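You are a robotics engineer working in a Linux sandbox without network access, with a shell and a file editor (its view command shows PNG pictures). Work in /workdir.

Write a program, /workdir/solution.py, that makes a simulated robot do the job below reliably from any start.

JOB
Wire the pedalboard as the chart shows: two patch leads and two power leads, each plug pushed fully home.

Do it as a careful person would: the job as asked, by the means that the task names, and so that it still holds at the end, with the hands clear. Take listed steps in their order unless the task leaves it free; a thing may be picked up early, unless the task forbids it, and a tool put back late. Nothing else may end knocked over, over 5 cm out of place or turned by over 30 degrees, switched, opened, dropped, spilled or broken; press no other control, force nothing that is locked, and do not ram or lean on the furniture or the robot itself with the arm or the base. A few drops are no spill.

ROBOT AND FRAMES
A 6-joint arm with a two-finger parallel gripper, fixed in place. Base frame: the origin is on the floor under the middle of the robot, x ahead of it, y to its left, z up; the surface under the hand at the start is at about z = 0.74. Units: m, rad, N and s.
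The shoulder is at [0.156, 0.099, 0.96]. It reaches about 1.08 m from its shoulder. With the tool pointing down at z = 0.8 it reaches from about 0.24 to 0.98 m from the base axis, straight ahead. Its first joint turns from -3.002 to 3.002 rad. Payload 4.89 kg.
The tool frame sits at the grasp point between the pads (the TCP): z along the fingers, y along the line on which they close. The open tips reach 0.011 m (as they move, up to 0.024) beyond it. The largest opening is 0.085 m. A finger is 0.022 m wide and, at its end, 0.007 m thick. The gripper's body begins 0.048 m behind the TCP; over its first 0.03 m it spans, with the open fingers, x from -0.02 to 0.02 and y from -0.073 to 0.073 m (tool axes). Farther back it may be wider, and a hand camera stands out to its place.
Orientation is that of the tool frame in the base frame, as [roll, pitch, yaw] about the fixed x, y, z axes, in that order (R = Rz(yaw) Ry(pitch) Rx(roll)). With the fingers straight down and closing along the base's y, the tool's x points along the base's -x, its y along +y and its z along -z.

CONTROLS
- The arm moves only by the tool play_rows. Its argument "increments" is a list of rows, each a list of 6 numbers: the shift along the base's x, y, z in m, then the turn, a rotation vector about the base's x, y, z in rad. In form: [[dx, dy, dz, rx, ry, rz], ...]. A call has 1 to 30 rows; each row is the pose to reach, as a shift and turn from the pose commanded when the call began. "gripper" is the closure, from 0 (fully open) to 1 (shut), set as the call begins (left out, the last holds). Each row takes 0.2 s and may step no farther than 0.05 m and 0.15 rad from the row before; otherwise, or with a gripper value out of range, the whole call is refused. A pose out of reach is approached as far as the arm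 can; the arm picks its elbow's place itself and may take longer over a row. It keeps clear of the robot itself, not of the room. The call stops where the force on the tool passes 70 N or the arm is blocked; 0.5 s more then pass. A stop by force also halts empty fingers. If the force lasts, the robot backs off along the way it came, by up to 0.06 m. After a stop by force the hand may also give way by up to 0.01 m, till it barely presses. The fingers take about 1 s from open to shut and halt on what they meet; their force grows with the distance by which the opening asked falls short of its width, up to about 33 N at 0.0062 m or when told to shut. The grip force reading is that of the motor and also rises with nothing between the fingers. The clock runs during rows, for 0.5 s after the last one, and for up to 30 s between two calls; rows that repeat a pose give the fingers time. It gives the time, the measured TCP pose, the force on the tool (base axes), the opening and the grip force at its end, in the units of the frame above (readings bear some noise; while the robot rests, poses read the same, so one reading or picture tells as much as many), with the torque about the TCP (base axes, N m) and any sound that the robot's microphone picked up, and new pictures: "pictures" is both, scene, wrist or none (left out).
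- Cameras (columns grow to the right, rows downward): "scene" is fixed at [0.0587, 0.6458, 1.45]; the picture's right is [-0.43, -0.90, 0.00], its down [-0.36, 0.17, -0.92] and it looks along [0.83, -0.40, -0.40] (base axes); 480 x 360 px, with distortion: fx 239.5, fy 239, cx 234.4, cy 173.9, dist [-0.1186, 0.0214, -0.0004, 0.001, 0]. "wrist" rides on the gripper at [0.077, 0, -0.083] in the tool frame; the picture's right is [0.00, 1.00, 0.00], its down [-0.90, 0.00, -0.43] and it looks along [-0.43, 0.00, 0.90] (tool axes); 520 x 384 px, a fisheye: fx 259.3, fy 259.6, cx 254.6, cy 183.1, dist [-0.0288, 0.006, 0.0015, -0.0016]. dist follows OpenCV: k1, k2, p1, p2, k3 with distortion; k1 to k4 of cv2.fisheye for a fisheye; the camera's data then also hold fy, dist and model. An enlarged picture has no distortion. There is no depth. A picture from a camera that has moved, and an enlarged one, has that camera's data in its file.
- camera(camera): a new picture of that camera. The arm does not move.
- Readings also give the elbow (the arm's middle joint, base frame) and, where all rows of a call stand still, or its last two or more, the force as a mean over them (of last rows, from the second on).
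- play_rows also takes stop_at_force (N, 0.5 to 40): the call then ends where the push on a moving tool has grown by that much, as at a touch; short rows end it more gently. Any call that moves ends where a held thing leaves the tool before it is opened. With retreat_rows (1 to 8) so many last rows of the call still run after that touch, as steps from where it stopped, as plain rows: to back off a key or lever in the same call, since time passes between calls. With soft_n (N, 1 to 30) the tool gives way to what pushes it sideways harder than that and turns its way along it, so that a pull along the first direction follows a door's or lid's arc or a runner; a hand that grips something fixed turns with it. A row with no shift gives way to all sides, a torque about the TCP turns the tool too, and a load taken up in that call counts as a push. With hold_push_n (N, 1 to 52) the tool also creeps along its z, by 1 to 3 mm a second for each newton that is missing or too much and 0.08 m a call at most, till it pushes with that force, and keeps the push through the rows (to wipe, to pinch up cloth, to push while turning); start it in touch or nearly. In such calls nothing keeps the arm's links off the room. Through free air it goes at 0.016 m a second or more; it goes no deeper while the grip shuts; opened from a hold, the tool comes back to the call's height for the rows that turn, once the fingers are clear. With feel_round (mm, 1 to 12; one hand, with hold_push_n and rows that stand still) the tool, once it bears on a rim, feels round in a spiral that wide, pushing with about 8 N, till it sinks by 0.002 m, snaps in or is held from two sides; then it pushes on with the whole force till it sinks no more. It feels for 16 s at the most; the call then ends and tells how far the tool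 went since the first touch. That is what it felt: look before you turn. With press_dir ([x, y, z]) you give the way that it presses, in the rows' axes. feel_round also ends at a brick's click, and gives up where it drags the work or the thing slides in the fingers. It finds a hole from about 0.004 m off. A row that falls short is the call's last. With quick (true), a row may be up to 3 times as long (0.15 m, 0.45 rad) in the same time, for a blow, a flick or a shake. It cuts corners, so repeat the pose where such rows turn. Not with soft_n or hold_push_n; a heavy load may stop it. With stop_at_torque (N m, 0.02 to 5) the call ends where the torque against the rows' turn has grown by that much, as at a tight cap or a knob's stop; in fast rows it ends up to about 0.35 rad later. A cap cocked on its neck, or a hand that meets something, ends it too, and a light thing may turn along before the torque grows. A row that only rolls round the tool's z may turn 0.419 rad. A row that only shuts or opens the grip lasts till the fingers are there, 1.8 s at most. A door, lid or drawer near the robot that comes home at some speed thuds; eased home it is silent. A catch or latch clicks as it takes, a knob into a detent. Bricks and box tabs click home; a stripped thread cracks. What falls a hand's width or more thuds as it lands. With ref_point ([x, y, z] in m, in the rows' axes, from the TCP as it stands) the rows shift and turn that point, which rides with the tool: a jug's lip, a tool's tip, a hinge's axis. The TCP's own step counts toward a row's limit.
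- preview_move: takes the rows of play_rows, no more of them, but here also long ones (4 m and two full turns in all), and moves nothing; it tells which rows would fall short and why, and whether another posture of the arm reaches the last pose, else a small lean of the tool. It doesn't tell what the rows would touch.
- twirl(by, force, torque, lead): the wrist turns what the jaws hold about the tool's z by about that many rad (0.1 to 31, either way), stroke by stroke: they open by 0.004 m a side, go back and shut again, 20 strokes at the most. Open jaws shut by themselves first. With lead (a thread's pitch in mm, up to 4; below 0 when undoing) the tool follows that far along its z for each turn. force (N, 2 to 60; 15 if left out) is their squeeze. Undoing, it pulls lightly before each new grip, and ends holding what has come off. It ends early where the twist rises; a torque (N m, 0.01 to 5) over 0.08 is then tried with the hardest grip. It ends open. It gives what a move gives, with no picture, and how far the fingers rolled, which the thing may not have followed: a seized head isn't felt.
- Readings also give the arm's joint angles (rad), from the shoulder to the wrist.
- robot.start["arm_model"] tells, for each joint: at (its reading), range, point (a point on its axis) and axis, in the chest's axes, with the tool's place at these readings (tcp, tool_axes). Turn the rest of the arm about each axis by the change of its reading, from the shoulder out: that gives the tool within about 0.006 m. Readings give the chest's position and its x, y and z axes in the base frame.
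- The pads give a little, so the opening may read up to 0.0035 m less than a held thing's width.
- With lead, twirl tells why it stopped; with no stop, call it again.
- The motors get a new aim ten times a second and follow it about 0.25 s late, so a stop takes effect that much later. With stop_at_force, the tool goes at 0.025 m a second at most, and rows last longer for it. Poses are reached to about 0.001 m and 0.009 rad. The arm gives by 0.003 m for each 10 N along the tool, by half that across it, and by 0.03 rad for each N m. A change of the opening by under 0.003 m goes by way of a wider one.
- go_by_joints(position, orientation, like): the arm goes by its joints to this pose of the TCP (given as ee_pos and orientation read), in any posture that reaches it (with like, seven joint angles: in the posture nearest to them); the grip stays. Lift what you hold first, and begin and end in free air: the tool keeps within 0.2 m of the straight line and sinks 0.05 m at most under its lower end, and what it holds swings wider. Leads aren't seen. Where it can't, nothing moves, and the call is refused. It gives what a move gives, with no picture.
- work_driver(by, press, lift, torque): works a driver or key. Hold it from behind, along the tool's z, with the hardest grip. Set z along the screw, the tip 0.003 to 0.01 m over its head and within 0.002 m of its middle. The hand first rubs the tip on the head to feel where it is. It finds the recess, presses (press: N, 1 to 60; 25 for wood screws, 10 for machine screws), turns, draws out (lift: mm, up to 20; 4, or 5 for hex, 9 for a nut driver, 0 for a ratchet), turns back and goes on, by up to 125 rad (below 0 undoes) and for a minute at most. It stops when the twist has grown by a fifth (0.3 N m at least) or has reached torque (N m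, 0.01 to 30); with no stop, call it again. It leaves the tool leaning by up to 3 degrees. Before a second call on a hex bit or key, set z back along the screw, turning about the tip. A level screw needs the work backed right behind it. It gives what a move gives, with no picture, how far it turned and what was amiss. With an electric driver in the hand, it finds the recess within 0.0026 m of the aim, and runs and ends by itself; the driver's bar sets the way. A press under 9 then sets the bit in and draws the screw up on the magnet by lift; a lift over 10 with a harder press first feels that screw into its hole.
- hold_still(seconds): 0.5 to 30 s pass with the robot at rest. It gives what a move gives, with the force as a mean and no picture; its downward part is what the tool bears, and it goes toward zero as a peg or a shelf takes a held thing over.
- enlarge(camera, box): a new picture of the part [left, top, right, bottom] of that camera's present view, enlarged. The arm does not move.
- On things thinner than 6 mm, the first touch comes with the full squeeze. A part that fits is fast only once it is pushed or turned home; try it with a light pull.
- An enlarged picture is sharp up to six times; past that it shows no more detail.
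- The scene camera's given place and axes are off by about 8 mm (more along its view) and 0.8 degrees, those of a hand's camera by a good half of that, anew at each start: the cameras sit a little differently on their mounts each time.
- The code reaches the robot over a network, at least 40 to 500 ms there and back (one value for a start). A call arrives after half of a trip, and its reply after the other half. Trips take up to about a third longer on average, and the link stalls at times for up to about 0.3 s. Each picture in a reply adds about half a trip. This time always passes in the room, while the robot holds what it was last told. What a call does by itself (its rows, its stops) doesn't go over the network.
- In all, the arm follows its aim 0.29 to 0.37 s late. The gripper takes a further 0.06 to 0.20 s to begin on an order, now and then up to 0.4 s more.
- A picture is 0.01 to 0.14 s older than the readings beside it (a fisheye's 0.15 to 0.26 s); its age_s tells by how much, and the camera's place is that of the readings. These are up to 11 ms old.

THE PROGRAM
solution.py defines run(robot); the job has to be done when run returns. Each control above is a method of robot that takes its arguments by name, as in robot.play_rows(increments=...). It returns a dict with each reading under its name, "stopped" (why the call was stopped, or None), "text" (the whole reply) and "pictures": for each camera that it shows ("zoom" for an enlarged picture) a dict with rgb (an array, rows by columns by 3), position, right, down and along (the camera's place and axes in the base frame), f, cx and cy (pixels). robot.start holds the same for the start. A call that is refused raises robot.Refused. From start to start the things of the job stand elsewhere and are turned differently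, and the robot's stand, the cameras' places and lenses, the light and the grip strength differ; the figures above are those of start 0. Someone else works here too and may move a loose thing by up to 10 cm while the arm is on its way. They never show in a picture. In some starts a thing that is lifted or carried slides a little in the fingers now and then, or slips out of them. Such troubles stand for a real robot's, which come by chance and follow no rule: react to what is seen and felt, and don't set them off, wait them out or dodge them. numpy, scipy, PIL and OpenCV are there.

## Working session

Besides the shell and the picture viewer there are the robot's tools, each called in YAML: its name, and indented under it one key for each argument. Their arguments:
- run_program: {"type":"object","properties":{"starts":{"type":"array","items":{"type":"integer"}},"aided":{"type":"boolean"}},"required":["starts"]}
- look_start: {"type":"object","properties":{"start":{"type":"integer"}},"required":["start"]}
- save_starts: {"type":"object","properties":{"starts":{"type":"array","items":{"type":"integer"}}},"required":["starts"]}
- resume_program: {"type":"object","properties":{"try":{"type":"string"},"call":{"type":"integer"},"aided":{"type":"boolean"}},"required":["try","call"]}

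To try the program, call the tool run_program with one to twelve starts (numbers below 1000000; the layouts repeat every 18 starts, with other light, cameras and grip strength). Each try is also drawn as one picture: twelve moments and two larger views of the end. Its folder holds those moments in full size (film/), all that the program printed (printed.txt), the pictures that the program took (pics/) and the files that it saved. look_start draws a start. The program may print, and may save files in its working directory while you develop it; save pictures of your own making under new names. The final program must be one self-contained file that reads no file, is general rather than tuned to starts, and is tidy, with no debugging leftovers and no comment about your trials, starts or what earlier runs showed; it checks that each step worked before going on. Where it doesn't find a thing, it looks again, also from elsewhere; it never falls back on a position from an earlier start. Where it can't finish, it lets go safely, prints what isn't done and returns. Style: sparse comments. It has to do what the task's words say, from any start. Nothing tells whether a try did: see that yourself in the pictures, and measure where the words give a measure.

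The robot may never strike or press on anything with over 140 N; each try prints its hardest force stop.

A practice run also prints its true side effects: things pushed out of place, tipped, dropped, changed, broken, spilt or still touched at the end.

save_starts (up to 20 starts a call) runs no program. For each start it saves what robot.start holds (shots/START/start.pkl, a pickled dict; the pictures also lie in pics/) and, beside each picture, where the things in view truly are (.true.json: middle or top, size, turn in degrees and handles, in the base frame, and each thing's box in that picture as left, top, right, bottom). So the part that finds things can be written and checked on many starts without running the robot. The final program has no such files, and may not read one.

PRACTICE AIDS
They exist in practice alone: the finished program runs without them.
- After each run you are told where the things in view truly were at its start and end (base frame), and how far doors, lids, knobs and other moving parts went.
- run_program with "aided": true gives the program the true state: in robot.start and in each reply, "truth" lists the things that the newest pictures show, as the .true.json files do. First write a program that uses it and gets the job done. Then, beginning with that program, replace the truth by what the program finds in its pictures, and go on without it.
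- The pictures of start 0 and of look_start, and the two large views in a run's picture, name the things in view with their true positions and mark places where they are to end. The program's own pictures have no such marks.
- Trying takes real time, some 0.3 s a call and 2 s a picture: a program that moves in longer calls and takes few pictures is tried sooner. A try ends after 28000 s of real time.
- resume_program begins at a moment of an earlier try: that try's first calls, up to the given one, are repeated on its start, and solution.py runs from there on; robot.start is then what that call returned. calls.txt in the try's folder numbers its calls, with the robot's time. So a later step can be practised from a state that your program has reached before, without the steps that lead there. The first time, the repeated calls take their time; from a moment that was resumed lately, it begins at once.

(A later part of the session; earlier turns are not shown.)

```bash
cd /workdir; cat src/10_core.py src/20_board.py src/30_plug.py
```

```text
"""Wire the pedalboard: two patch leads, then two power leads."""
import cv2
import numpy as np
from scipy import ndimage
from scipy.optimize import least_squares
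from scipy.spatial.transform import Rotation as Rot

MM, DEG = 1e-3, np.pi / 180
UP = np.array([0.0, 0.0, 1.0])
TABLE_Z = 0.74
SHOULDER = np.array([0.06, 0.0, 0.96])
CAM_PLACE = np.array([0.077, 0.0, -0.0835])
CAM_AXES = np.array([[0.0, 1.0, 0.0], [-0.9026, 0.0, -0.4305], [-0.4305, 0.0, 0.9026]])


class Trouble(Exception):
    """A step did not work out."""


def heading(yaw, pitch=0.0):
    return np.array([np.cos(yaw) * np.cos(pitch), np.sin(yaw) * np.cos(pitch), np.sin(pitch)])


def wrap(angle):
    return (angle + np.pi) % (2 * np.pi) - np.pi


def hand_turn(yaw, lean):
    """Fingers down, leaning forward by `lean` along the heading `yaw`."""
    return Rot.from_euler('ZY', [yaw, -lean]) * Rot.from_euler('y', np.pi)


def closure(opening):
    return float(np.clip(1 - opening / 0.085, 0, 1))


def in_reach(p, R):
    wrist = p - 0.242 * R.apply(UP) - SHOULDER
    return np.hypot(np.hypot(wrist[0], wrist[1]) - 0.108, wrist[2]) < 0.79


class View:
    """A wrist picture with its camera, corrected by the mount's error."""

    def __init__(self, pic, mount):
        self.pic = pic
        self.rgb = pic.get('rgb')
        axes = np.array([pic['right'], pic['down'], pic['along']], float)
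        self.tool_R = Rot.from_matrix(axes.T @ CAM_AXES)
        self.place = np.asarray(pic['position'], float) + mount[:3] @ axes
        self.axes = Rot.from_rotvec(mount[3:]).as_matrix().T @ axes
        self.f = np.array([pic['f'], pic.get('fy', pic['f'])], float)
        self.centre = np.array([pic['cx'], pic['cy']], float)
        self.dist = pic['dist'] if pic.get('model') == 'fisheye' else None

    def bend(self, angle):
        return angle * (1 + sum(k * angle ** (2 * i + 2) for i, k in enumerate(self.dist)))

    def project(self, points):
        q = (np.asarray(points) - self.place) @ self.axes.T
        if self.dist is None:
            scale = 1 / np.maximum(q[..., 2], 1e-4)
        else:
            r = np.hypot(q[..., 0], q[..., 1]) + 1e-12
            scale = self.bend(np.arctan2(r, q[..., 2])) / r
        return q[..., :2] * scale[..., None] * self.f + self.centre

    def on_level(self, pixels, z):
        """Where the pixels' rays meet the level z."""
        xy = (np.asarray(pixels, float) - self.centre) / self.f
        depth = np.ones_like(xy[..., :1])
        if self.dist is not None:
            r = angle = np.linalg.norm(xy, axis=-1, keepdims=True) + 1e-12
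            for _ in range(6):
                angle = angle + r - self.bend(angle)
            depth = r / np.tan(angle)
        rays = np.concatenate([xy, depth], axis=-1) @ self.axes
        return self.place + rays * (z - self.place[2]) / np.minimum(rays[..., 2:], -1e-3)

    def shows(self, points):
        uv = self.project(points)
        return np.all((uv >= 1) & (uv <= np.array(self.rgb.shape[1::-1]) - 2), axis=-1)

    def sample(self, points, image=None):
        """The picture's values at a 2-D array of points."""
        uv = self.project(points).astype(np.float32)
        image = self.rgb if image is None else image
        return cv2.remap(image.astype(np.float32), uv[..., 0], uv[..., 1], cv2.INTER_LINEAR)


class Arm:
    def __init__(self, robot):
        self.robot = robot
        self.lens = {k: v for k, v in robot.start['pictures']['wrist'].items() if k != 'rgb'}
        self.size = robot.start['pictures']['wrist']['rgb'].shape[1::-1]
        self.mount, self.closure = np.zeros(6), 0.0
        self.read(robot.start)
        self.aim_p, self.aim_R, self.samples = self.p, self.R, 1

    def read(self, reply):
        self.reply = reply
        self.p = np.array(reply['ee_pos'], float)
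        self.R = Rot.from_euler('xyz', reply['orientation'])
        self.force = np.array(reply.get('mean force', reply['force']), float)
        self.width = reply['grip_width']

    def move(self, *poses, step=0.04, hold=0, free=True, **options):
        """Go through (place, turn) poses. False if the move was stopped."""
        path, p0, R0 = [], self.aim_p, self.aim_R
        for p, R in poses:
            turn = (R * R0.inv()).as_rotvec()
            n = int(max(1, np.ceil(np.linalg.norm(p - p0) / step),
                        np.ceil(np.linalg.norm(turn) / min(0.13, max(0.04, 5 * step)))))
            path += [(p0 + (p - p0) * k / n, Rot.from_rotvec(turn * k / n) * R0) for k in range(1, n + 1)]
            p0, R0 = p, R
        path += [(p0, R0)] * hold
        while path:
            part, path = path[:20], path[20:]
            rows = [np.r_[p - self.aim_p, (R * self.aim_R.inv()).as_rotvec()].tolist() for p, R in part]
            self.read(self.robot.play_rows(increments=rows, **options))
            self.closure = options.pop('gripper', self.closure)
            if self.reply['stopped']:
                self.aim_p, self.aim_R, self.samples = self.p, self.R, 1
                return False
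            self.aim_p, self.aim_R = part[-1]
        if free and poses:
            # The joints move in coarse steps, so the commanded pose is known only as a mean of readings.
            self.samples = min(self.samples + 1, 6)
            self.aim_p = self.aim_p + (self.p - self.aim_p) / self.samples
            self.aim_R = Rot.from_rotvec((self.R * self.aim_R.inv()).as_rotvec() / self.samples) * self.aim_R
        return True

    def shift(self, by, **options):
        return self.move((self.aim_p + by, self.aim_R), **options)

    def grip(self, opening):
        self.move(hold=3, gripper=closure(opening))

    def rest(self):
        self.read(self.robot.hold_still(seconds=0.5))

    def look(self):
        return View(self.robot.camera(camera='wrist')['pictures']['wrist'], self.mount)

    def zoom(self, target, radius):
        """An enlarged picture of a ball of that radius round the target."""
        axes = self.R.apply(CAM_AXES)
        view = View(dict(self.lens, position=self.p + self.R.apply(CAM_PLACE),
                         right=axes[0], down=axes[1], along=axes[2]), self.mount)
        half = np.clip(view.f[0] * np.arctan(radius / np.linalg.norm(target - view.place)), 30, 170)
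        middle = np.clip(view.project(target), half, np.array(self.size) - half)
        box = [int(round(v)) for v in (*(middle - half), *(middle + half))]
        return View(self.robot.enlarge(camera='wrist', box=box)['pictures']['zoom'], self.mount)

    @staticmethod
    def facing(target, yaw, lean, distance):
        """The pose from which the camera looks straight at the target."""
        R = hand_turn(yaw, lean)
        return target - R.apply(CAM_AXES[2] * distance + CAM_PLACE), R


# Sockets along the pedals' common front, in mm to the left of the board's middle.
PEDALS = {
    'fuzz': {'IN': 205.2, 'OUT': 142.8},
    'chorus': {'IN': 87.2, '9V': 56.0, 'OUT': 24.8},
    'supply': {'A': -38.8, 'B': -79.1},
    'delay': {'IN': -142.8, '9V': -174.0, 'OUT': -205.2},
}
SOCKET_HEIGHT = 0.0412


def pedal_middle(pedal):
    return np.mean(list(PEDALS[pedal].values())) * MM


def ring_pattern(label, pitch):
    """Zero-mean template of a socket and the disc that it covers."""
    jack = label in ('IN', 'OUT')
    reach = 6.6 if jack else 5.1
    g = np.arange(-int(reach * MM / pitch), int(reach * MM / pitch) + 1) * pitch / MM
    r = np.hypot(g[None], g[:, None])
    edge = lambda at: np.tanh((r - at) / 0.35)
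    disc = (r <= reach).astype(np.float32)
    shape = edge(3.65) if jack else edge(3.1) - edge(3.9)
    shape = (shape - (shape * disc).sum() / disc.sum()) * disc
    return (shape / np.linalg.norm(shape)).astype(np.float32), disc


def ring_match(grey, label, pitch):
    shape, disc = ring_pattern(label, pitch)
    total = cv2.filter2D(grey, -1, disc)
    spread = cv2.filter2D(grey * grey, -1, disc) - total * total / disc.sum()
    return cv2.filter2D(grey, -1, shape) / np.sqrt(np.maximum(spread, 0) + 4 * disc.sum())


def peak(score):
    """Sub-pixel (row, column) and height of a map's maximum."""
    i, j = np.unravel_index(score[1:-1, 1:-1].argmax(), np.array(score.shape) - 2)
    bump = lambda a, b, c: np.clip((a - c) / min(2 * (a - 2 * b + c), -1e-9), -1, 1)
    return (np.array([i + 1 + bump(*score[i:i + 3, j + 1]), j + 1 + bump(*score[i + 1, j:j + 3])]),
            score[i + 1, j + 1])


class Board:
    """The pedalboard: the middle of its row of sockets and the heading into them."""

    def __init__(self, middle, yaw):
        self.middle, self.yaw = np.array(middle, float), yaw
        self.inward, self.left = heading(yaw), heading(yaw + np.pi / 2)
        self.table = self.middle[2] - SOCKET_HEIGHT

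    def at(self, left, inward=0.0, up=0.0):
        return self.middle + left * self.left + inward * self.inward + up * UP

    def socket(self, pedal, label):
        return self.at(PEDALS[pedal][label] * MM)

    def front(self, view, middle, half_width, half_height, pitch):
        """The picture, laid flat on the pedals' front round `middle`."""
        across = np.arange(-round(half_width / pitch), round(half_width / pitch) + 1) * pitch
        up = np.arange(-round(half_height / pitch), round(half_height / pitch) + 1) * pitch
        grid = middle + across[None, :, None] * self.left + up[:, None, None] * UP
        return view.sample(grid, view.rgb.min(axis=2))

    def ring(self, view, near, label, slack):
        """Where on the front a socket shows within `slack` of `near`, and how well."""
        pitch = 0.2 * MM
        k = round(7 * MM / pitch)
        score = ring_match(self.front(view, near, slack + 7 * MM, slack + 7 * MM, pitch), label, pitch)[k:-k, k:-k]
        spot, quality = peak(score)
        up, left = (spot - (np.array(score.shape) - 1) / 2) * pitch
        return near + up * UP + left * self.left, quality

    def rings(self, view, pedal, slack, labels=None):
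        """Pixels of a pedal's sockets, found together as a row."""
        pitch, best = 0.4 * MM, (0.0, None)
        labels = list(labels or PEDALS[pedal])
        offsets = {s: PEDALS[pedal][s] * MM - pedal_middle(pedal) for s in labels}
        for depth in np.linspace(-slack, slack, 2 * int(slack / 0.006) + 3):
            middle = self.at(pedal_middle(pedal), depth)
            grey = self.front(view, middle, slack + 0.04, 0.02, pitch)
            score = np.mean([np.roll(cv2.dilate(ring_match(grey, s, pitch), np.ones((5, 5))),
                                     -round(offsets[s] / pitch), axis=1) for s in labels], axis=0)[18:-18, 98:-98]
            spot, quality = peak(cv2.GaussianBlur(score, (0, 0), 1.5))
            up, left = (spot - (np.array(score.shape) - 1) / 2) * pitch
            if quality > best[0]:
                best = quality, middle + up * UP + left * self.left
        if best[0] < 0.55:
            return {}
        found = {s: self.ring(view, best[1] + offsets[s] * self.left, s, 2.5 * MM) for s in labels}
        return {s: view.project(spot) for s, (spot, quality) in found.items() if quality > 0.6}


def spot_board(view):
    """The board's rough place, from the row of red, blue and green pedals."""
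    r, g, b = cv2.GaussianBlur(view.rgb.astype(np.float32), (0, 0), 1).transpose(2, 0, 1) + 4
    masks = {'fuzz': (r > 2.1 * g) & (r > 2.1 * b) & (r > 50),
             'chorus': (b > 1.3 * r) & (b > 1.03 * g) & (b > 45),
             'delay': (g > 1.17 * r) & (g > 1.25 * b) & (g > 45)}
    spots = []
    for mask in masks.values():
        mask = cv2.morphologyEx(mask.astype(np.uint8), cv2.MORPH_OPEN, np.ones((2, 2)))
        mask = cv2.morphologyEx(mask, cv2.MORPH_CLOSE, np.ones((5, 5)))
        _, _, stats, middles = cv2.connectedComponentsWithStats(mask)
        big = [i for i in np.argsort(-stats[1:, 4])[:6] + 1 if stats[i, 4] > 120]
        spots.append([view.on_level(middles[i], TABLE_Z + 0.058) for i in big])
    lefts, best = np.array([pedal_middle(p) for p in masks]), (0.03, None)
    for row in ([a, b, c] for a in spots[0] for b in spots[1] for c in spots[2]):
        along = row[0] - row[2]
        yaw = np.arctan2(along[1], along[0]) - np.pi / 2
        middles = np.array(row) - lefts[:, None] * heading(yaw + np.pi / 2)
        middle = middles.mean(axis=0) - 0.047 * heading(yaw)
        misfit = np.linalg.norm(middles - middles.mean(axis=0), axis=1).max()
        if misfit < best[0] and abs(wrap(yaw)) < 1.0 and np.hypot(*middle[:2]) < 1.1:
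            best = misfit, Board([*middle[:2], TABLE_Z + SOCKET_HEIGHT], wrap(yaw))
    return best[1]


def fit_board(board, sightings, mount, calibrate):
    """Fit the board, and if asked the camera's mount, to (picture, pedal, pixels) sightings."""
    def unpack(x):
        return Board(board.middle + x[:3] * MM, board.yaw + x[3] * MM), (mount + x[4:] * MM if calibrate else mount)

    def misses(x):
        trial, trial_mount = unpack(x)
        out = []
        for pic, pedal, pixels in sightings:
            view = View(pic, trial_mount)
            for label, pixel in pixels.items():
                spot = trial.socket(pedal, label)
                out += list((view.project(spot) - pixel) / view.f * np.linalg.norm(spot - view.place) / MM)
        return np.array(out)

    spread = np.array([50, 50, 0.2, 60, 4, 4, 7, 7, 7, 7]) if calibrate else np.array([10, 10, 0.15, 15])
    x = least_squares(lambda x: np.r_[misses(x) / 0.15, x / spread], np.zeros(len(spread)),
                      loss='soft_l1', f_scale=2.0).x
    return (*unpack(x), np.sqrt(np.mean(misses(x) ** 2)) * MM)


class Kind:
    """A plug's make: a pin, an eight-sided body and a black boot. Given in mm, kept in m."""

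    def __init__(self, pin, pin_r, body, half, boot, boot_r, cable_r, holds):
        self.pin, self.pin_r, self.half, self.cable_r = pin * MM, pin_r * MM, half * MM, cable_r * MM
        self.rear, self.length = (pin + body) * MM, (pin + body + boot) * MM
        self.middle = (self.pin + self.rear) / 2
        self.holds = np.array(holds) * MM
        self.edges = [(self.pin + 0.4 * MM, self.half, -1), (self.rear, boot_r[0] * MM, 1), (self.length, boot_r[1] * MM, -1)]
        corner = half / np.cos(np.pi / 8)
        self.parts = {
            'pin': self.solid(16, [(0, 0.4 * pin_r), (1.6, pin_r), (pin, pin_r)]),
            'body': self.solid(8, [(pin, corner - 0.8), (pin + 0.8, corner),
                                   (pin + body - 2.2, corner), (pin + body, 0.68 * corner)]),
            'boot': self.solid(16, [(pin + body, boot_r[0]), (pin + body + boot, boot_r[1])]),
            'cable': self.solid(16, [(pin + body + boot, cable_r), (pin + body + boot + 6, cable_r)]),
        }

    def solid(self, sides, rings):
        turn = (np.arange(sides) + 0.5) * 2 * np.pi / sides
        return np.array([[self.middle - back * MM, r * MM * np.cos(a), r * MM * np.sin(a)]
                         for back, r in rings for a in turn])


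PATCH = Kind(pin=30, pin_r=3.17, body=34, half=6.65, boot=9.2, boot_r=(4.0, 3.0), cable_r=2.5, holds=(48, 45, 52, 56))
POWER = Kind(pin=9.5, pin_r=2.75, body=25.5, half=5.58, boot=9.4, boot_r=(3.3, 2.2), cable_r=2.0, holds=(24.5, 28))

# The chart: each lead's make and its two sockets, from left to right.
LEADS = {
    'yellow': (PATCH, [('fuzz', 'OUT'), ('chorus', 'IN')]),
    'orange': (PATCH, [('chorus', 'OUT'), ('delay', 'IN')]),
    'white': (POWER, [('chorus', '9V'), ('supply', 'A')]),
    'purple': (POWER, [('supply', 'B'), ('delay', '9V')]),
}


class Plug:
    """A plug's pose: the middle of its body and its turn, x toward the tip."""

    def __init__(self, colour, middle, turn):
        self.colour, self.kind = colour, LEADS[colour][0]
        self.middle, self.turn = np.array(middle, float), turn
        self.axis, self.side, _ = turn.as_matrix().T
        self.yaw, self.pitch = np.arctan2(self.axis[1], self.axis[0]), np.arcsin(np.clip(self.axis[2], -1, 1))

    @classmethod
    def level(cls, colour, middle, yaw):
        return cls(colour, middle, Rot.from_euler('z', yaw))

    @classmethod
    def seated(cls, colour, board, socket):
        kind = LEADS[colour][0]
        return cls.level(colour, board.socket(*socket) - (kind.middle - kind.pin) * board.inward, board.yaw)

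    def at(self, back):
        """The point on the axis that far behind the tip."""
        return self.middle + np.multiply.outer(self.kind.middle - np.asarray(back), self.axis)

    def place(self, points):
        return self.middle + points @ self.turn.as_matrix().T

    def nudged(self, by):
        """Shifted along its own x, y, z, then turned about its own z and y."""
        return Plug(self.colour, self.place(np.array(by[:3])), self.turn * Rot.from_euler('ZY', by[3:]))

    def carried(self, p, R):
        return Plug(self.colour, p + R.apply(self.middle), R * self.turn)

    def seen_from(self, p, R):
        return Plug(self.colour, R.inv().apply(self.middle - p), R.inv() * self.turn)
```

```bash
cd /workdir; cat src/40_sight.py src/50_clutter.py
```

```text
# Colours as multiples of the wooden table's red, green and blue.
TINTS = {'yellow': (1.07, 1.0, 0.32), 'orange': (1.08, 0.63, 0.29), 'white': (1.08, 1.22, 1.5),
         'purple': (0.56, 0.42, 1.05), 'red': (0.9, 0.22, 0.28)}


def tint(colours):
    colours = np.asarray(colours, np.float32)
    return colours / colours.sum(axis=-1, keepdims=True) - np.float32(1 / 3)


def against_wood(rgb):
    """The picture divided by the colour that the table has near each pixel."""
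    rgb = cv2.GaussianBlur(rgb.astype(np.float32), (0, 0), 1.0) + 4
    r, g, b = rgb.transpose(2, 0, 1)
    woody = (r > 1.03 * g) & (r < 1.6 * g) & (b > 0.5 * g) & (b < 0.88 * g) & (g > 0.55 * np.percentile(g, 90))
    burnt = r > 252
    rgb /= np.median(rgb[woody] if woody.any() else rgb[g > 0], axis=0)
    r[burnt] = np.maximum(r, g - 0.5 * np.maximum(b - g, 0))[burnt]
    plain = ((np.linalg.norm(tint(rgb), axis=2) < 0.035) & (rgb.mean(axis=2) > 0.45)).astype(np.float32)
    spread = lambda image: cv2.blur(cv2.blur(image, (41, 41)), (41, 41)) + 0.005
    return rgb * spread(plain)[..., None] / spread(rgb * plain[..., None])


class Sight:
    """A view sorted by colour: each pixel's share of bare wood, of each lead's colour and of black."""

    def __init__(self, view):
        self.view = view
        rgb = against_wood(view.rgb)
        hue, light = tint(rgb), rgb.mean(axis=2)
        known = tint(list(TINTS.values()))
        sizes = np.linalg.norm(known, axis=1)
        along = hue @ (known / sizes[:, None]).T
        size = np.linalg.norm(hue, axis=2)
        nearest = np.where(along.max(axis=2) > 0.85 * size, along.argmax(axis=2), -1)
        self.share = {name: np.clip(along[..., i] / sizes[i], 0, 1) * (nearest == i)
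                      for i, name in enumerate(TINTS) if name in LEADS}
        self.share['white'] *= np.clip((light - 0.6) / 0.3, 0, 1) * (size < 0.17)
        self.share['black'] = np.clip((0.8 - light) / 0.35, 0, 1) * (size < 0.15)
        self.share['wood'] = np.clip(np.minimum(1.5 - size / 0.06, 1 - sum(self.share.values())), 0, 1)

    def read(self, name, points):
        return self.view.sample(points, self.share[name])


def likeness(sight, colour, middles, turn):
    """How much the picture looks like a plug at each of the middles: up to about 1.8."""
    k = LEADS[colour][0]
    body, pin = np.linspace(k.pin + 2.5 * MM, k.rear - 3.5 * MM, 6), np.linspace(2 * MM, k.pin - 3 * MM, 4)
    boot = k.rear + np.array([3, 5, 7]) * MM
    probes = [(body, [-0.65 * k.half, 0, 0.65 * k.half], 1.0, {colour: 1, 'wood': -1, 'black': -1}),
              (body, [-k.half - 3 * MM, k.half + 3 * MM], 0.8, {colour: -1, 'black': -0.4}),
              (boot, [0], 0.4, {colour: -1, 'wood': -1, 'black': 1}),
              (pin, [0], 0.3, {'wood': -1, 'black': 0.5}),
              (np.r_[pin, boot], [-k.half, k.half], 0.3, {colour: -1}),
              (k.length + np.array([3, 6, 9]) * MM, [0], 0.3, {colour: 1, 'wood': -1}),
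              (np.array([-7, -4]) * MM, [0], 0.2, {colour: -1})]
    score = 0.0
    for backs, sides, weight, wanted in probes:
        points = middles[:, None] + turn.apply([[k.middle - b, s, 0] for b in backs for s in sides])
        score += weight * sum(sign * sight.read(name, points).mean(axis=1) for name, sign in wanted.items())
    return score


def spot_plugs(sight, colour, table):
    """Plugs of that colour that seem to lie in view, the clearest first."""
    rows, columns = np.nonzero(cv2.blur(sight.share[colour], (11, 11))[::3, ::3] > 0.4)
    middles = sight.view.on_level(np.c_[columns, rows] * 3, table + LEADS[colour][0].half)
    middles = middles[::1 + len(middles) // 8000]
    if not len(middles):
        return []
    yaws = np.linspace(-np.pi, np.pi, 36, endpoint=False)
    scores = np.array([likeness(sight, colour, middles, Rot.from_euler('z', yaw)) for yaw in yaws])
    plugs = []
    while scores.max() > 0.6:
        turn, i = np.unravel_index(scores.argmax(), scores.shape)
        plugs.append(Plug.level(colour, middles[i], yaws[turn]))
        plugs[-1].score = scores.max()
        scores[:, np.linalg.norm(middles - middles[i], axis=1) < 0.012] = 0
    return plugs


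def depth_in(view, corners, pixels):
    """How far, in m, the pixels lie inside the outline of a convex solid."""
    outline = view.project(corners)
    outline = outline[cv2.convexHull(outline.astype(np.float32), returnPoints=False)[:, 0]]
    edges = np.roll(outline, -1, axis=0) - outline
    inward = np.c_[-edges[:, 1], edges[:, 0]] / (np.linalg.norm(edges, axis=1)[:, None] + 1e-9)
    depth = (pixels @ inward.T - (outline * inward).sum(axis=1)).min(axis=1)
    return depth * np.linalg.norm(corners.mean(axis=0) - view.place) / view.f[0]


def fit_plug(plug, sights, spread):
    """Fit the body's outline to the pictures. `spread` tells how well the pose is known, as in `nudged`."""
    def drawn(x, view, pixels, softness):
        trial = plug.nudged(x[:5] * spread)
        body, boot = (depth_in(view, trial.place(plug.kind.parts[part]), pixels) for part in ('body', 'boot'))
        if (view.place - trial.at(plug.kind.rear)) @ trial.axis < 0:
            body = np.minimum(body, -boot)
        return 0.5 + 0.5 * np.tanh((body + x[5] * MM) / softness)

    def misses(x, patches, softness):
        return np.concatenate([x] + [drawn(x, view, pixels, softness) - seen for view, pixels, seen in patches])

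    x, spread = np.zeros(6), np.array(spread)
    for reach in (6 * MM, 3 * MM, 2 * MM):
        guess, patches = plug.nudged(x[:5] * spread), []
        body, pin = (guess.place(plug.kind.parts[part]) for part in ('body', 'pin'))
        for sight in sights:
            view = sight.view
            step = max(1, round(0.16 * reach * view.f[0] / np.linalg.norm(guess.middle - view.place)))
            others = cv2.dilate(sum(sight.share[c] for c in LEADS if c != plug.colour), np.ones((5, 5)))
            pixels = np.argwhere(others.T[::step, ::step] < 0.4) * step
            depth = depth_in(view, body, pixels)
            pixels, depth = pixels[np.abs(depth) < reach], depth[np.abs(depth) < reach]
            pixels = pixels[(depth > 0) | (depth_in(view, pin, pixels) < -0.5 * MM)]
            patches.append((view, pixels, np.clip(2 * sight.share[plug.colour].T[tuple(pixels.T)] - 0.4, 0, 1)))
        x = least_squares(misses, x, args=(patches, 0.2 * reach), max_nfev=12, xtol=1e-3, ftol=1e-4).x
    return plug.nudged(x[:5] * spread)


def mean_likeness(sights, plug):
    return np.mean([likeness(sight, plug.colour, plug.middle[None], plug.turn) for sight in sights])


def measure_plug(guess, sights, table):
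    """The pose of the plug near the guess, from views of it from several sides; None if it is not there."""
    rest, best = table + guess.kind.half, (-np.inf, None)
    for sight in sights:
        near = [p for p in spot_plugs(sight, guess.colour, table) if np.linalg.norm(p.middle - guess.middle) < 0.035]
        for plug in near[:2] or [guess]:
            middles = sight.view.on_level(sight.view.project(plug.middle)[None], rest + np.arange(0, 0.045, 0.004)[:, None])
            scores = sum(likeness(other, guess.colour, middles, plug.turn) for other in sights)
            if scores.max() > best[0]:
                best = scores.max(), Plug(guess.colour, middles[scores.argmax()], plug.turn)
    plug = fit_plug(best[1], sights, [4 * MM, 4 * MM, 4 * MM, 0.2, 0.2])
    if plug.middle[2] < rest + 2 * MM and abs(plug.pitch) < 4 * DEG:
        plug = fit_plug(Plug.level(plug.colour, [*plug.middle[:2], rest], plug.yaw), sights, [2 * MM, 2 * MM, 0, 0.1, 0])
    return plug if mean_likeness(sights, plug) > 0.55 else None


def edge_shifts(view, plug):
    """How far toward the tip the body's front and the boot's two ends show from where they should be."""
    own = np.array(TINTS[plug.colour]) * (1.25, 1.0, 0.72)
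    own /= np.linalg.norm(own)
    steps, turn, shifts = np.linspace(-7, 7, 141) * MM, np.linspace(-0.5, 0.5, 7), []
    for back, radius, sign in plug.kind.edges:
        arc = plug.turn.apply(radius * np.c_[0 * turn, np.sin(turn), np.cos(turn)])
        strip = view.sample(plug.at(back - steps)[:, None] + arc)
        alike = strip @ own - 1.5 * np.linalg.norm(np.cross(strip, own), axis=2)
        slope = ndimage.gaussian_filter1d(np.sqrt(np.maximum(alike, 0) + 10).mean(axis=1), 4, order=1)
        shifts.append(steps[np.argmax(sign * slope * np.exp(-(steps / 0.008) ** 2))])
    return np.array(shifts)


def is_draped(view, plug):
    """Whether another lead's cable lies over the held plug's front."""
    backs, sides = np.arange(0, plug.kind.pin + 0.008, 0.5 * MM), np.linspace(-2.5, 2.5, 5) * MM
    strip = view.sample(plug.at(backs)[:, None] + sides[:, None] * plug.side + plug.kind.pin_r * UP) + 4
    hue, own = tint(strip / np.array([1.25, 1.0, 0.72])), tint(TINTS[plug.colour])
    for colour in LEADS:
        if colour not in (plug.colour, 'white'):
            apart = np.linalg.norm(hue - tint(TINTS[colour]), axis=2)
            if ((apart < 0.07) & (apart < 0.5 * np.linalg.norm(hue - own, axis=2))).all(axis=1).sum() >= 5:
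                return True
    return False


FINGER_HALF, FINGER_THICK, FINGER_REACH = 11 * MM, 7 * MM, 23.7 * MM
# The hand's outline in mm: height over the fingertips, half its depth, and its width beyond a pad.
HAND = np.array([(0, 11, 7), (8, 11, 13), (20, 13, 17), (30, 16, 29), (37, 18, 31), (46, 20, 38),
                 (55, 20, 44), (65, 20, 50), (75, 22, 56), (90, 40, 63)]) * MM


def hand_points(opening):
    """Points on the hand and under its camera, in the tool's frame."""
    points = [[x * depth, y * (opening / 2 + beyond), FINGER_REACH - height]
              for height, depth, beyond in HAND for x in (-1, 0, 1) for y in np.linspace(-1, 1, 7)]
    return np.array(points + [[x, y, -0.06] for x in (0.055, 0.08, 0.105) for y in (-0.025, 0, 0.025)])


def roof(board, seated, points):
    """The height that the pedals and the seated plugs reach at each point, with room to spare."""
    left, inward = (points - board.middle) @ board.left, (points - board.middle) @ board.inward
    height = np.where((np.abs(left) < 0.244) & (inward > -0.005), np.where(inward > 0.012, 0.087, 0.071), -1.0)
    for (pedal, label), colour in seated.items():
        kind = LEADS[colour][0]
        under = (np.abs(left - PEDALS[pedal][label] * MM) < kind.half + 0.003) & (inward > kind.pin - kind.length - 0.008)
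        height[under] = np.maximum(height[under], 0.051)
    return board.table + height


def intrusion(balls, middles, yaw, half_length, half_width):
    """For each middle: how many mm the worst of the balls reaches into a rectangle there, or too near it."""
    if not len(balls):
        return np.zeros(len(middles))
    offsets = balls[None, :, :2] - middles[:, None, :2]
    a = np.abs(offsets @ heading(yaw)[:2]) - half_length
    b = np.abs(offsets @ heading(yaw + np.pi / 2)[:2]) - half_width
    gap = np.hypot(np.maximum(a, 0), np.maximum(b, 0)) + np.minimum(np.maximum(a, b), 0)
    return np.clip((balls[:, 3] - gap).max(axis=1) / MM + 2, 0, 8)


def find_balls(sights, board, middle):
    """Cables and plugs round the middle, per colour, as rows of x, y, z, radius that the views agree on."""
    span, heights = np.arange(-0.11, 0.11, 1.3 * MM), np.arange(-SOCKET_HEIGHT + MM, 0.018, 1.5 * MM)
    left, inward = (middle - board.middle) @ board.left + span, (middle - board.middle) @ board.inward + span
    grid = board.at(left[:, None, None, None], inward[:, None, None], heights[:, None])
    free = (np.abs(left) > 0.243)[:, None, None] | (inward < -0.006)[:, None]
    flat = grid.reshape(-1, len(heights), 3)
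    pixels = [sight.view.project(flat).astype(np.float32) for sight in sights]
    read = lambda image, uv: cv2.remap(image, uv, None, cv2.INTER_LINEAR).reshape(grid.shape[:3])
    for sight, uv in zip(sights, pixels):
        free = free & (read(cv2.erode(sight.share['wood'], np.ones((2, 2))), uv) < 0.6)
    balls = {}
    for name in (*LEADS, 'rest'):
        radii = []
        for sight, uv in zip(sights, pixels):
            share = sight.share[name] if name in LEADS else 1 - sight.share['wood'] - sum(sight.share[c] for c in LEADS)
            scale = np.linalg.norm(middle - sight.view.place) / sight.view.f[0]
            depth = cv2.distanceTransform((share > 0.45).astype(np.uint8), cv2.DIST_L2, 3) * np.float32(scale)
            depth[ndimage.maximum_filter(depth, 2 * int(0.012 / scale) + 1) > 0.011] = 0
            radii.append(read(depth, uv))
        radii = np.array(radii)
        shown = radii > 0.1 * MM
        radius = np.where(shown, radii, 1).min(axis=0) * (free & (shown.sum(axis=0) >= len(sights) - (name in LEADS)))
        core = ((radius > (0.8 if name in LEADS else 1.5) * MM) & (radius >= 0.75 * ndimage.maximum_filter(radius, 5))
                & (radius >= ndimage.maximum_filter(radius, (1, 1, 7))))
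        balls[name] = np.c_[grid[core], np.maximum(radius[core], 2 * MM)]
    return balls


def trace_cable(plug, balls):
    """Points along the plug's own cable, some 5 mm apart."""
    line, way, squash = [plug.at(plug.kind.length)], -plug.axis, np.array([1, 1, 0.4])
    while len(line) < 26:
        offsets = (balls[:, :3] - line[-1]) * squash
        distance, ahead = np.linalg.norm(offsets, axis=1), offsets @ way
        onward = np.nonzero((distance > 0.0045) & (distance < 0.022) & (ahead > 0.78 * distance))[0]
        if not len(onward):
            break
        nearest = onward[np.argmin(distance[onward] + 3 * np.linalg.norm(np.cross(offsets[onward], way), axis=1))]
        line.append(balls[np.linalg.norm(offsets - offsets[nearest], axis=1) < 0.0025, :3].mean(axis=0))
        way = (line[-1] - line[max(-3, -len(line))]) * squash
        way /= np.linalg.norm(way)
    return np.array(line)


class Grip:
    """A hold on a lead at `point`, `along` behind the plug's tip.

    The hand comes down at `entry` beside its place, so that it pushes hanging cables aside, and leaves
    that way. It then slides the plug by `slide` and `turn`. Only a `final` hold is fit for plugging in.
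    """

    def __init__(self, point, yaw, along, radius, bottom, cost, lean=0.0, final=False):
        self.point, self.yaw, self.along, self.radius = point, yaw, along, radius
        self.bottom, self.cost, self.lean, self.final = bottom, cost, lean, final
        self.opening = 2 * radius + 0.008
        self.shoulder = point[2] + max(radius, 0.004) + 0.002
        self.R = hand_turn(yaw, lean)
        below = point[2] - bottom - FINGER_HALF * np.sin(abs(lean))
        self.p = point + self.R.apply(UP) * (below / np.cos(lean) - FINGER_REACH)
        self.entry, self.slide, self.turn = np.zeros(3), np.zeros(3), 0.0

    @classmethod
    def for_plugging(cls, plug, back, lean, cost=0.0):
        point = plug.at(back)
        return cls(point, plug.yaw, back, plug.kind.half, point[2] - plug.kind.half + 0.8 * MM, cost, lean, True)


class Clutter:
    """What lies and hangs round a loose plug, and how best to get the plug out of it."""

    def __init__(self, plug, sights, board, seated):
        self.plug, self.sights, self.board, self.seated = plug, sights, board, seated
        kind, by_colour = plug.kind, find_balls(sights, board, plug.middle)
        self.cable = trace_cable(plug, by_colour[plug.colour])
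        self.backs = kind.length + np.r_[0, np.cumsum(np.linalg.norm(np.diff(self.cable[:, :2], axis=0), axis=1))]
        self.balls = np.vstack(list(by_colour.values()))
        same = np.concatenate([[name in (plug.colour, 'rest', 'white')] * len(rows) for name, rows in by_colour.items()])
        # Balls that belong to this plug or its cable get their distance behind the tip.
        backs = np.r_[np.arange(0, kind.length, 2 * MM), np.arange(kind.length, self.backs[-1] + MM, 2 * MM)]
        line = np.where((backs <= kind.length)[:, None], plug.at(backs),
                        np.transpose([np.interp(backs, self.backs, c) for c in self.cable.T]))
        width = np.where((backs > kind.pin - 0.002) & (backs < kind.rear + 0.002), kind.half + 0.5 * MM, 3.7 * MM)
        gaps = np.linalg.norm((self.balls[:, None, :3] - line) * [1, 1, 0.3], axis=2) - width
        self.along = np.where((same > 0) & (gaps.min(axis=1) < 0), backs[gaps.argmin(axis=1)], np.inf)

    def in_the_way(self, grip, above=-np.inf, below=np.inf):
        z, radius = self.balls[:, 2], self.balls[:, 3]
        top = np.where((z < self.board.table + 0.0045) & (radius < 0.0035), self.board.table + 0.005, z + radius)
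        return self.balls[(np.abs(self.along - grip.along) > 0.075) & (top > above) & (z < below)]

    def bumps(self, grip, shifts, turn=0.0):
        """For each shift: whether the hand would meet a pedal or a seated plug."""
        points = grip.p + grip.R.apply(hand_points(grip.opening)) - grip.point
        points = Rot.from_euler('z', turn).apply(points) + (grip.point + shifts)[:, None]
        return (points[..., 2] < roof(self.board, self.seated, points)).any(axis=1)

    def grips(self):
        plug, kind, table = self.plug, self.plug.kind, self.board.table
        ahead = lambda yaw: self.board.yaw + wrap(2 * (yaw - self.board.yaw)) / 2

        def tow(point, yaw, along, radius, clear, cost):
            point = np.r_[point[:2], max(point[2], table + radius)]
            return Grip(point, ahead(yaw), along, radius, max(table + clear, point[2] - 0.006), cost)

        if abs(wrap(plug.yaw)) < 135 * DEG and -10 * DEG < plug.pitch < 10 * DEG:
            for i, back in enumerate(kind.holds):
                for lean, cost in ((12, 0), (20, 2)):
                    yield Grip.for_plugging(plug, back, lean * DEG + max(plug.pitch, 0), cost + 0.4 * i)
        for back in (kind.middle, kind.pin + 0.006, kind.rear - 0.006):
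            yield tow(plug.at(back), plug.yaw, back, kind.half, 0.8 * MM, 5.0)
            yield tow(plug.at(back), plug.yaw, back, kind.half, 5.4 * MM, 6.0)
        if kind.pin > 0.025:
            yield tow(plug.at(0.015), plug.yaw, 0.015, kind.pin_r, 0.8 * MM, 7.0)
        for i in range(3, len(self.cable) - 2):
            way = self.cable[i - 2] - self.cable[i + 2]
            yield tow(self.cable[i], np.arctan2(way[1], way[0]), self.backs[i], kind.cable_r, 0.4 * MM, 7.0 + 0.25 * i)

    def plan_entry(self, grip):
        offsets = np.array([[a, b, 0] for a in range(-24, 25, 8) for b in range(-32, 33, 4)]) * MM
        offsets = Rot.from_euler('z', grip.yaw).apply(offsets)
        size = grip.yaw, FINGER_HALF, grip.opening / 2 + FINGER_THICK
        costs = (3 * intrusion(self.in_the_way(grip, above=grip.shoulder), grip.point + offsets, *size)
                 + 0.12 * np.linalg.norm(offsets, axis=1) / MM
                 + 100 * self.bumps(grip, offsets + (grip.shoulder - grip.bottom) * UP))
        grip.entry = offsets[costs.argmin()]
        low = self.in_the_way(grip, above=grip.bottom, below=grip.shoulder + 0.004)
        grip.cost += costs.min() + 3 * intrusion(low, grip.point[None], *size)[0]

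    def plan_slide(self, grip):
        plug, kind, board = self.plug, self.plug.kind, self.board
        ways = np.array([np.zeros(3)] + [r * heading(a) for r in np.arange(0.01, 0.085, 0.01)
                                         for a in plug.yaw + np.arange(16) * np.pi / 8])
        askew, turns = wrap(board.yaw - plug.yaw), [0.0]
        if grip.along > kind.length + 0.03:
            i = np.searchsorted(self.backs, grip.along)
            pull = self.cable[i] - self.cable[i - 3]
            ways = ways[ways @ pull > 0.6 * np.linalg.norm(ways, axis=1) * np.linalg.norm(pull)]
        elif not grip.final:
            turns += [t for t in (askew / 2, np.clip(askew, -1.7, 1.7)) if abs(t) > 0.2 and abs(grip.yaw + t) < 135 * DEG]
        start, best = grip.entry + 0.006 * UP, np.inf
        for turn in turns:
            costs = 0.03 * np.linalg.norm(ways, axis=1) / MM + 0.5 * abs(turn)
            for part in (0.25, 0.5, 0.75, 1):
                shifts = start + part * ways
                costs += 100 * self.bumps(grip, shifts, part * turn)
                costs += 0.4 * intrusion(self.in_the_way(grip, above=grip.bottom + 0.006), grip.point + shifts,
                                         grip.yaw + part * turn, FINGER_HALF, grip.radius + FINGER_THICK)
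            swing = Rot.from_euler('z', turn)
            moved = Plug(plug.colour, grip.point + swing.apply(plug.middle - grip.point), swing * plug.turn)
            costs += (self.lifting_costs if grip.final else self.resting_costs)(grip, moved, grip.entry + ways)
            if costs.min() < best:
                best, grip.slide, grip.turn = costs.min(), ways[costs.argmin()], turn
        grip.cost += best

    def lifting_costs(self, grip, plug, shifts):
        """Anything over the plug's pin would be carried along."""
        over = self.in_the_way(grip, above=plug.middle[2] + 0.003)
        points = plug.at(np.linspace(0, plug.kind.length, 8)) + shifts[:, None]
        return (3 * intrusion(over, plug.at(grip.along / 2) + shifts, plug.yaw, grip.along / 2, plug.kind.half)
                + 100 * (roof(self.board, self.seated, points) > 0).any(axis=1))

    def resting_costs(self, grip, plug, shifts):
        """A plug is best put down on bare wood, clear of everything and facing the board."""
        kind, board = plug.kind, self.board
        middles = plug.at(kind.rear / 2) + shifts
        away = (board.middle - middles) @ board.inward
        points = plug.at(np.linspace(0, kind.length, 6)) + shifts[:, None]
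        bare = np.max([sight.read('wood', points) for sight in self.sights], axis=0).mean(axis=1)
        following = Grip.for_plugging(plug, kind.holds[0], 12 * DEG)
        return (0.8 * intrusion(self.balls[np.isinf(self.along)], middles, plug.yaw, kind.rear / 2 + 0.003, kind.half + 0.014)
                + 6 * self.bumps(following, shifts) + 3 * (1 - bare) + 150 * np.maximum(away - 0.2, 0)
                + 4 * max(abs(wrap(plug.yaw - board.yaw)) - 1.2, 0))

    def plan(self, doubt):
        """The best grip. `doubt` yields random extra costs, so that a plan that failed is not just repeated."""
        grips = [g for g in self.grips() if in_reach(g.p, g.R) and not self.bumps(g, np.zeros((1, 3)))[0]]
        for grip in grips:
            self.plan_entry(grip)
            grip.cost += doubt()
        best = None
        for grip in sorted(grips, key=lambda g: g.cost):
            if best and best.cost < grip.cost:
                break
            self.plan_slide(grip)
            if not best or grip.cost < best.cost:
                best = grip
        return best if best and best.cost < 80 else None
```

```bash
cd /workdir; cat src/60_job.py
```

```text
class Job:
    def __init__(self, robot):
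        self.arm = Arm(robot)
        self.board = None
        self.seated = {}
        self.lift_offs = {}
        self.phantoms = []
        self.random = np.random.default_rng(1)

    def travel(self, p, R, **options):
        """With an empty hand: up to a height that clears everything, over, and down."""
        arm, clear = self.arm, TABLE_Z + 0.125
        poses = [(np.r_[arm.aim_p[:2], clear], arm.aim_R)] if arm.aim_p[2] < clear - 0.005 else []
        if abs((R * arm.aim_R.inv()).as_rotvec()[2]) > 2.4:
            poses.append((np.r_[arm.aim_p[:2], max(clear, arm.aim_p[2])], hand_turn(0, 0.2)))
        if p[2] < clear - 0.005:
            poses.append((np.r_[p[:2], clear], R))
        if not arm.move(*poses, (p, R), **options):
            raise Trouble('the arm was stopped on its way')

    def look_down(self, target, offset, radius):
        """A picture of the target from that offset (inward, left, up), with the fingers out of the way."""
        board = self.board
        place = target + np.dot(offset, [board.inward, board.left, UP])
        while True:
            R = hand_turn(board.yaw, max(0, np.arctan2((target - place) @ board.inward, offset[2]) - 8 * DEG))
            p = place - R.apply(CAM_PLACE)
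            if in_reach(p, R):
                break
            place[:2] *= 0.99
        self.travel(p, R, hold=3)
        return Sight(self.arm.zoom(target, radius))

    def spot(self):
        for x, y, yaw in ((0.68, 0, 0), (0.6, 0.15, 0.25), (0.6, -0.15, -0.25), (0.52, 0, 0)):
            self.travel(np.array([x, y, TABLE_Z + 0.32]), hand_turn(yaw, 28 * DEG), hold=2)
            board = spot_board(self.arm.look())
            if board:
                return board
        raise Trouble('the pedalboard was not found')

    def survey(self):
        """Find the board, and from views of its sockets the camera's true place on the hand."""
        arm = self.arm
        for _ in range(3):
            board, sightings, miss = self.spot(), [], np.inf
            for pedal, yaw, lean, distance in (('chorus', 0, 30, 0.22), ('fuzz', -30, 35, 0.2), ('chorus', 35, 15, 0.19),
                                               ('supply', -35, 40, 0.28), ('delay', 30, 35, 0.2), ('delay', -10, 10, 0.27)):
                target = board.at(pedal_middle(pedal))
                self.travel(*arm.facing(target, board.yaw + yaw * DEG, lean * DEG, distance))
                arm.rest()
                view = arm.zoom(target, 0.06 if sightings else 0.075)
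                pixels = board.rings(view, pedal, 0.012 if len(sightings) > 1 else 0.03)
                if pixels:
                    sightings.append((view.pic, pedal, pixels))
                    board, arm.mount, miss = fit_board(board, sightings, np.zeros(6), True)
            if len(sightings) >= 5 and miss < 0.3 * MM:
                self.board = board
                return
            arm.mount = np.zeros(6)
        raise Trouble('the sockets could not be measured')

    def locate(self):
        """Measure the board's place again, since it is loose. The hand stays where it sees all sockets."""
        arm, board = self.arm, self.board
        for slack in (0.008, 0.03, 0.03):
            self.travel(*arm.facing(board.at(0, 0.05, 0.035), board.yaw, 29 * DEG, 0.31))
            arm.rest()
            sightings = []
            for pedal in ('fuzz', 'delay', 'chorus', 'supply'):
                labels = [label for label in PEDALS[pedal] if (pedal, label) not in self.seated]
                if labels and len(sightings) < 2:
                    view = arm.zoom(board.at(pedal_middle(pedal)), 0.047 + slack)
                    pixels = board.rings(view, pedal, slack, labels)
                    sightings += [(view.pic, pedal, pixels)] if pixels else []
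            if len(sightings) == 2:
                board, _, miss = fit_board(board, sightings, arm.mount, False)
                if miss < 0.7 * MM:
                    self.board = board
                    return
            board = self.spot()
        raise Trouble('the pedalboard was lost from sight')

    def open_sockets(self, colour):
        return [socket for socket in LEADS[colour][1] if socket not in self.seated]

    def is_seated(self, plug, view):
        """Whether what was seen is merely a seated plug in the line of sight."""
        ray = (plug.middle - view.place) / np.linalg.norm(plug.middle - view.place)
        return any(np.linalg.norm(np.cross(Plug.seated(colour, self.board, socket).middle - view.place, ray)) < 0.011
                   for socket, colour in self.seated.items())

    def find(self, colour, near):
        """The lead's loose plugs, the clearest first."""
        board, wanted, found = self.board, len(self.open_sockets(colour)), []
        stations = sorted((0.24, 0, -0.24), key=lambda left: abs(left - near))
        stations = [(left, 0, 0.06) for left in stations] + [
            (left, side, 0.13) for side in (0.13, -0.13) for left in stations]
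        for i, (left, side, back) in enumerate(stations):
            sight = self.look_down(board.at(left, -0.13, -0.036), (-back, side, 0.32), 0.165)
            for plug in spot_plugs(sight, colour, board.table):
                plug.score -= 0.3 * (abs((plug.middle - board.middle) @ board.left) > 0.42)
                if not self.is_seated(plug, sight.view) and all(np.linalg.norm(plug.middle - p) > 0.02 for p in self.phantoms):
                    found.append(plug)
            found.sort(key=lambda plug: -plug.score)
            found = [plug for j, plug in enumerate(found)
                     if all(np.linalg.norm(plug.middle - other.middle) > 0.6 * plug.kind.length for other in found[:j])]
            clear = [plug for plug in found if plug.score > 1.05]
            if len(clear) >= wanted or (clear and i >= 5):
                return clear[:wanted]
        return found[:1]

    def choose(self, colour, plugs):
        """The plug to take first and its socket, so that the lead neither crosses itself nor twists."""
        board, sockets = self.board, self.open_sockets(colour)
        if len(sockets) == 1:
            return plugs[0], sockets[0]
        beside = lambda point: (point - board.socket(*sockets[0]) / 2 - board.socket(*sockets[1]) / 2) @ board.left
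        if len(plugs) == 1:
            return plugs[0], sockets[int(beside(plugs[0].middle) < 0)]
        plugs = sorted(plugs, key=lambda plug: -beside(plug.middle))
        first = int(beside((plugs[0].middle + plugs[1].middle) / 2) > 0)
        return plugs[first], sockets[first]

    def study(self, guess):
        offsets = [(-0.02, 0.11, 0.22), (-0.16, 0, 0.2), (-0.02, -0.11, 0.22)]
        if (self.arm.p - guess.middle) @ self.board.left < 0:
            offsets.reverse()
        sights = [self.look_down(guess.middle, offset, 0.115) for offset in offsets]
        plug = measure_plug(guess, sights, self.board.table)
        if plug is None:
            self.phantoms.append(guess.middle)
            raise Trouble(f'a {guess.colour} plug was not where it seemed to be')
        return Clutter(plug, sights, self.board, self.seated)

    def take(self, plug, grip):
        """Close the fingers on the lead, and return the plug's pose in the hand."""
        arm, level = self.arm, lambda z: (z - grip.bottom) * UP
        self.travel(grip.p + grip.entry + level(self.board.table + 0.055), grip.R, hold=3, gripper=closure(grip.opening))
        if grip.along < plug.kind.length:
            sight = Sight(arm.zoom(plug.middle, 0.045))
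            seen = fit_plug(plug, [sight], [1.5 * MM, 1.5 * MM, 0, 0.03, 0])
            if np.linalg.norm(seen.middle - plug.middle) > 0.004 or mean_likeness([sight], seen) < 0.2:
                raise Trouble(f'the {plug.colour} plug has moved')
            grip.p, plug = grip.p + seen.middle - plug.middle, seen
        path = [(grip.p + grip.entry + level(grip.shoulder), grip.R), (grip.p + level(grip.shoulder), grip.R)]
        if arm.move(*path, step=0.005, stop_at_force=5, hold=1):
            arm.move((grip.p, grip.R), step=0.003, stop_at_force=4, hold=1, free=False)
        if np.linalg.norm(arm.p - grip.p) > 2.5 * MM:
            raise Trouble(f'something was in the way of the {plug.colour} plug')
        arm.grip(0)
        if not -2 * MM < arm.width - 2 * grip.radius < 2.2 * MM:
            arm.grip(grip.opening)
            raise Trouble(f'the {plug.colour} plug was not caught cleanly')
        return Plug(plug.colour, plug.seen_from(arm.p, arm.R).middle * [1, 0, 1],
                    grip.R.inv() * Rot.from_euler('ZY', [grip.yaw, -plug.pitch]))

    def slide(self, grip):
        """Slide the held lead out from under whatever is over it."""
        swing, start = Rot.from_euler('z', grip.turn), grip.p + 0.006 * UP
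        end = grip.point + swing.apply(start - grip.point) + grip.entry + grip.slide
        return self.arm.move((start, grip.R), (start + grip.entry, grip.R), (end, swing * grip.R), step=0.005, stop_at_force=5)

    def put_down(self, opening):
        arm = self.arm
        lowest = self.board.table + 1.2 * MM + np.max(-arm.aim_R.apply(hand_points(0)[:21])[:, 2])
        arm.move((np.r_[arm.aim_p[:2], lowest], arm.aim_R), step=0.004, stop_at_force=3, free=False)
        arm.grip(opening)

    def carry(self, p, R):
        """Take the held plug out from the board, over the other leads and to that pose."""
        arm, board = self.arm, self.board
        high = board.table + 0.082

        def outside(point):
            return np.r_[(point - max(0, (point - board.middle) @ board.inward + 0.065) * board.inward)[:2], high]

        return arm.move((np.r_[arm.aim_p[:2], high], arm.aim_R), (outside(arm.aim_p), arm.aim_R),
                        (outside(p), R), (p, R), step=0.04, stop_at_force=5)

    def put_back(self, held, socket):
        """Lay a plug that would not go in down where it was lifted."""
        if self.arm.width > held.kind.half:
            self.carry(*self.lift_offs[socket])
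            self.put_down(2 * held.kind.half + 0.008)

    def line_up(self, held, socket):
        """Bring the plug before its socket and look at both. Returns the socket's place and the plug's slip."""
        arm, board, kind = self.arm, self.board, held.kind
        R, mouth = Rot.from_euler('z', board.yaw) * held.turn.inv(), board.socket(*socket)
        if not self.carry(mouth - 0.013 * board.inward - R.apply(held.at(0)), R) or arm.width < kind.half:
            raise Trouble(f'the {held.colour} plug was held back or slipped out')
        arm.move((arm.aim_p, R), hold=3)
        plug = held.carried(arm.p, arm.R)
        view = arm.zoom(plug.at(kind.length / 2 - 0.006), kind.length / 2 + 0.01)
        ring, quality = board.ring(view, mouth, socket[1], 0.005)
        if quality < 0.55:
            raise Trouble(f'the socket {socket} was not seen before the plug')
        if is_draped(view, plug):
            raise Trouble(f'a cable lay over the {held.colour} plug')
        mouth += (ring - mouth) * (1 if np.linalg.norm(ring - mouth) > 2 * MM else 0.5)
        return mouth, np.median(edge_shifts(view, plug))

    def push(self, held, mouth):
        """Push in small steps till the plug stops. Returns how deep its tip is."""
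        arm, inward, pin = self.arm, self.board.inward, held.kind.pin
        depth = lambda: (held.carried(arm.p, arm.R).at(0) - mouth) @ inward
        start, R = mouth - arm.aim_R.apply(held.at(0)), arm.aim_R
        goals = np.r_[-0.003, 0.0025, np.arange(0.006, pin - 0.003, 0.007), pin + np.arange(0, 0.0085, 0.0012)]
        for goal in goals[goals > depth() + 0.5 * MM]:
            arm.move((start + goal * inward, R), step=0.004, hold=2, free=False)
            force = -arm.force @ inward
            if force > (16 if depth() > 0.004 else 8) or depth() > pin + 0.004:
                break
            aside = arm.force + force * inward
            if np.linalg.norm(aside) > 2:
                start += np.clip(0.15 * MM * aside, -MM, MM)
        return depth()

    def press(self, held, socket, mouth):
        """Push the held plug home and let go of it; draw it out again if it sticks."""
        arm, kind, inward = self.arm, held.kind, self.board.inward
        depth = self.push(held, mouth)
        if depth < kind.pin - 0.0015:
            arm.shift(-(depth + 0.016) * inward, step=0.003, free=False)
            raise Trouble(f'the {held.colour} plug would not go into {socket}')
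        arm.shift(-0.0015 * inward, free=False)
        arm.grip(2 * kind.half + 0.006)
        self.seated[socket] = held.colour
        arm.shift(0.03 * UP, step=0.01)

    def plug_in(self, held, socket):
        self.lift_offs[socket] = self.arm.aim_p, self.arm.aim_R
        try:
            mouth, slip = self.line_up(held, socket)
            self.press(held.nudged([slip, 0, 0, 0, 0]), socket, mouth)
        except Trouble:
            self.put_back(held, socket)
            raise

    def gap(self, socket):
        """How far a plug stands out from its home, as seen after `locate`; None if it is not in the socket."""
        plug = Plug.seated(self.seated[socket], self.board, socket)
        view = self.arm.zoom(plug.middle, 0.045)
        sight, outs = Sight(view), np.arange(0, plug.kind.pin + MM, MM)
        scores = likeness(sight, plug.colour, plug.middle - outs[:, None] * plug.axis, plug.turn)
        if scores.max() < 0.2:
            return None
        out = outs[scores.argmax()] if scores.max() > scores[0] + 0.25 else 0.0
        return out - np.median(edge_shifts(view, plug.nudged([-out, 0, 0, 0, 0])))

    def make_sure(self, socket):
        """Look whether the plug is home, and push it again if not."""
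        for _ in range(3):
            gap = self.gap(socket)
            if gap is not None and gap < 0.5 * MM:
                return
            plug = Plug.seated(self.seated[socket], self.board, socket)
            if gap is None:
                del self.seated[socket]
                raise Trouble(f'the {plug.colour} plug is not in {socket}')
            plug = plug.nudged([-gap, 0, 0, 0, 0])
            grip = Grip.for_plugging(plug, plug.kind.holds[0], 12 * DEG)
            grip.opening -= 0.002
            self.travel(grip.p + 0.025 * UP, grip.R, hold=2, gripper=closure(grip.opening))
            if self.arm.move((grip.p, grip.R), step=0.004, stop_at_force=5, hold=1):
                self.arm.grip(0)
                held = plug.seen_from(self.arm.p, self.arm.R)
                del self.seated[socket]
                try:
                    self.press(held, socket, self.board.socket(*socket))
                except Trouble:
                    self.put_back(held, socket)
                    raise
            self.locate()

    def attempt(self, colour, failures):
        """One step on: either a plug goes into its socket or it is moved to where it can be taken."""
        sockets = self.open_sockets(colour)
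        plugs = self.find(colour, np.mean([PEDALS[pedal][label] for pedal, label in LEADS[colour][1]]) * MM)
        if not plugs:
            self.phantoms = []
            raise Trouble(f'no loose {colour} plug was found')
        guess, socket = self.choose(colour, plugs)
        clutter = self.study(guess)
        grip = clutter.plan(lambda: self.random.uniform(0, 1.5 * failures))
        if grip is None:
            raise Trouble(f'the {colour} plug cannot be reached')
        held = self.take(clutter.plug, grip)
        if not self.slide(grip) or not grip.final:
            self.put_down(grip.opening)
            return
        self.plug_in(held, socket)
        self.locate()
        self.make_sure(socket)

    def recover(self, trouble):
        print('Trying again:', trouble)
        if self.arm.closure > 0.95:
            self.arm.grip(self.arm.width + 0.008)
        self.locate()

    def wire(self, colour):
        failures = 0
        while self.open_sockets(colour) and failures < 9:
            before = len(self.seated)
            try:
                self.attempt(colour, failures)
            except Trouble as trouble:
                self.recover(trouble)
            failures = 0 if len(self.seated) > before else failures + 1

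    def inspect(self):
        self.locate()
        for socket in list(self.seated):
            try:
                self.make_sure(socket)
            except Trouble as trouble:
                self.recover(trouble)

    def leave(self):
        arm = self.arm
        if arm.closure > 0.95:
            self.put_down(arm.width + 0.008)
        self.travel(np.array([0.6, 0.0, TABLE_Z + 0.3]), hand_turn(0, 20 * DEG))


def run(robot):
    job = Job(robot)
    try:
        job.survey()
        for _ in range(3):
            for colour in LEADS:
                job.wire(colour)
            job.inspect()
            if not any(job.open_sockets(colour) for colour in LEADS):
                break
    except (Trouble, robot.Refused) as trouble:
        print('Giving up:', trouble)
    try:
        job.leave()
    except (Trouble, robot.Refused) as trouble:
        print('The hand may not be clear:', trouble)
    missing = [f'{colour} into {" ".join(socket)}' for colour in LEADS for socket in job.open_sockets(colour)]
    print('Not done: ' + ', '.join(missing) if missing else 'All eight plugs are home.')
```

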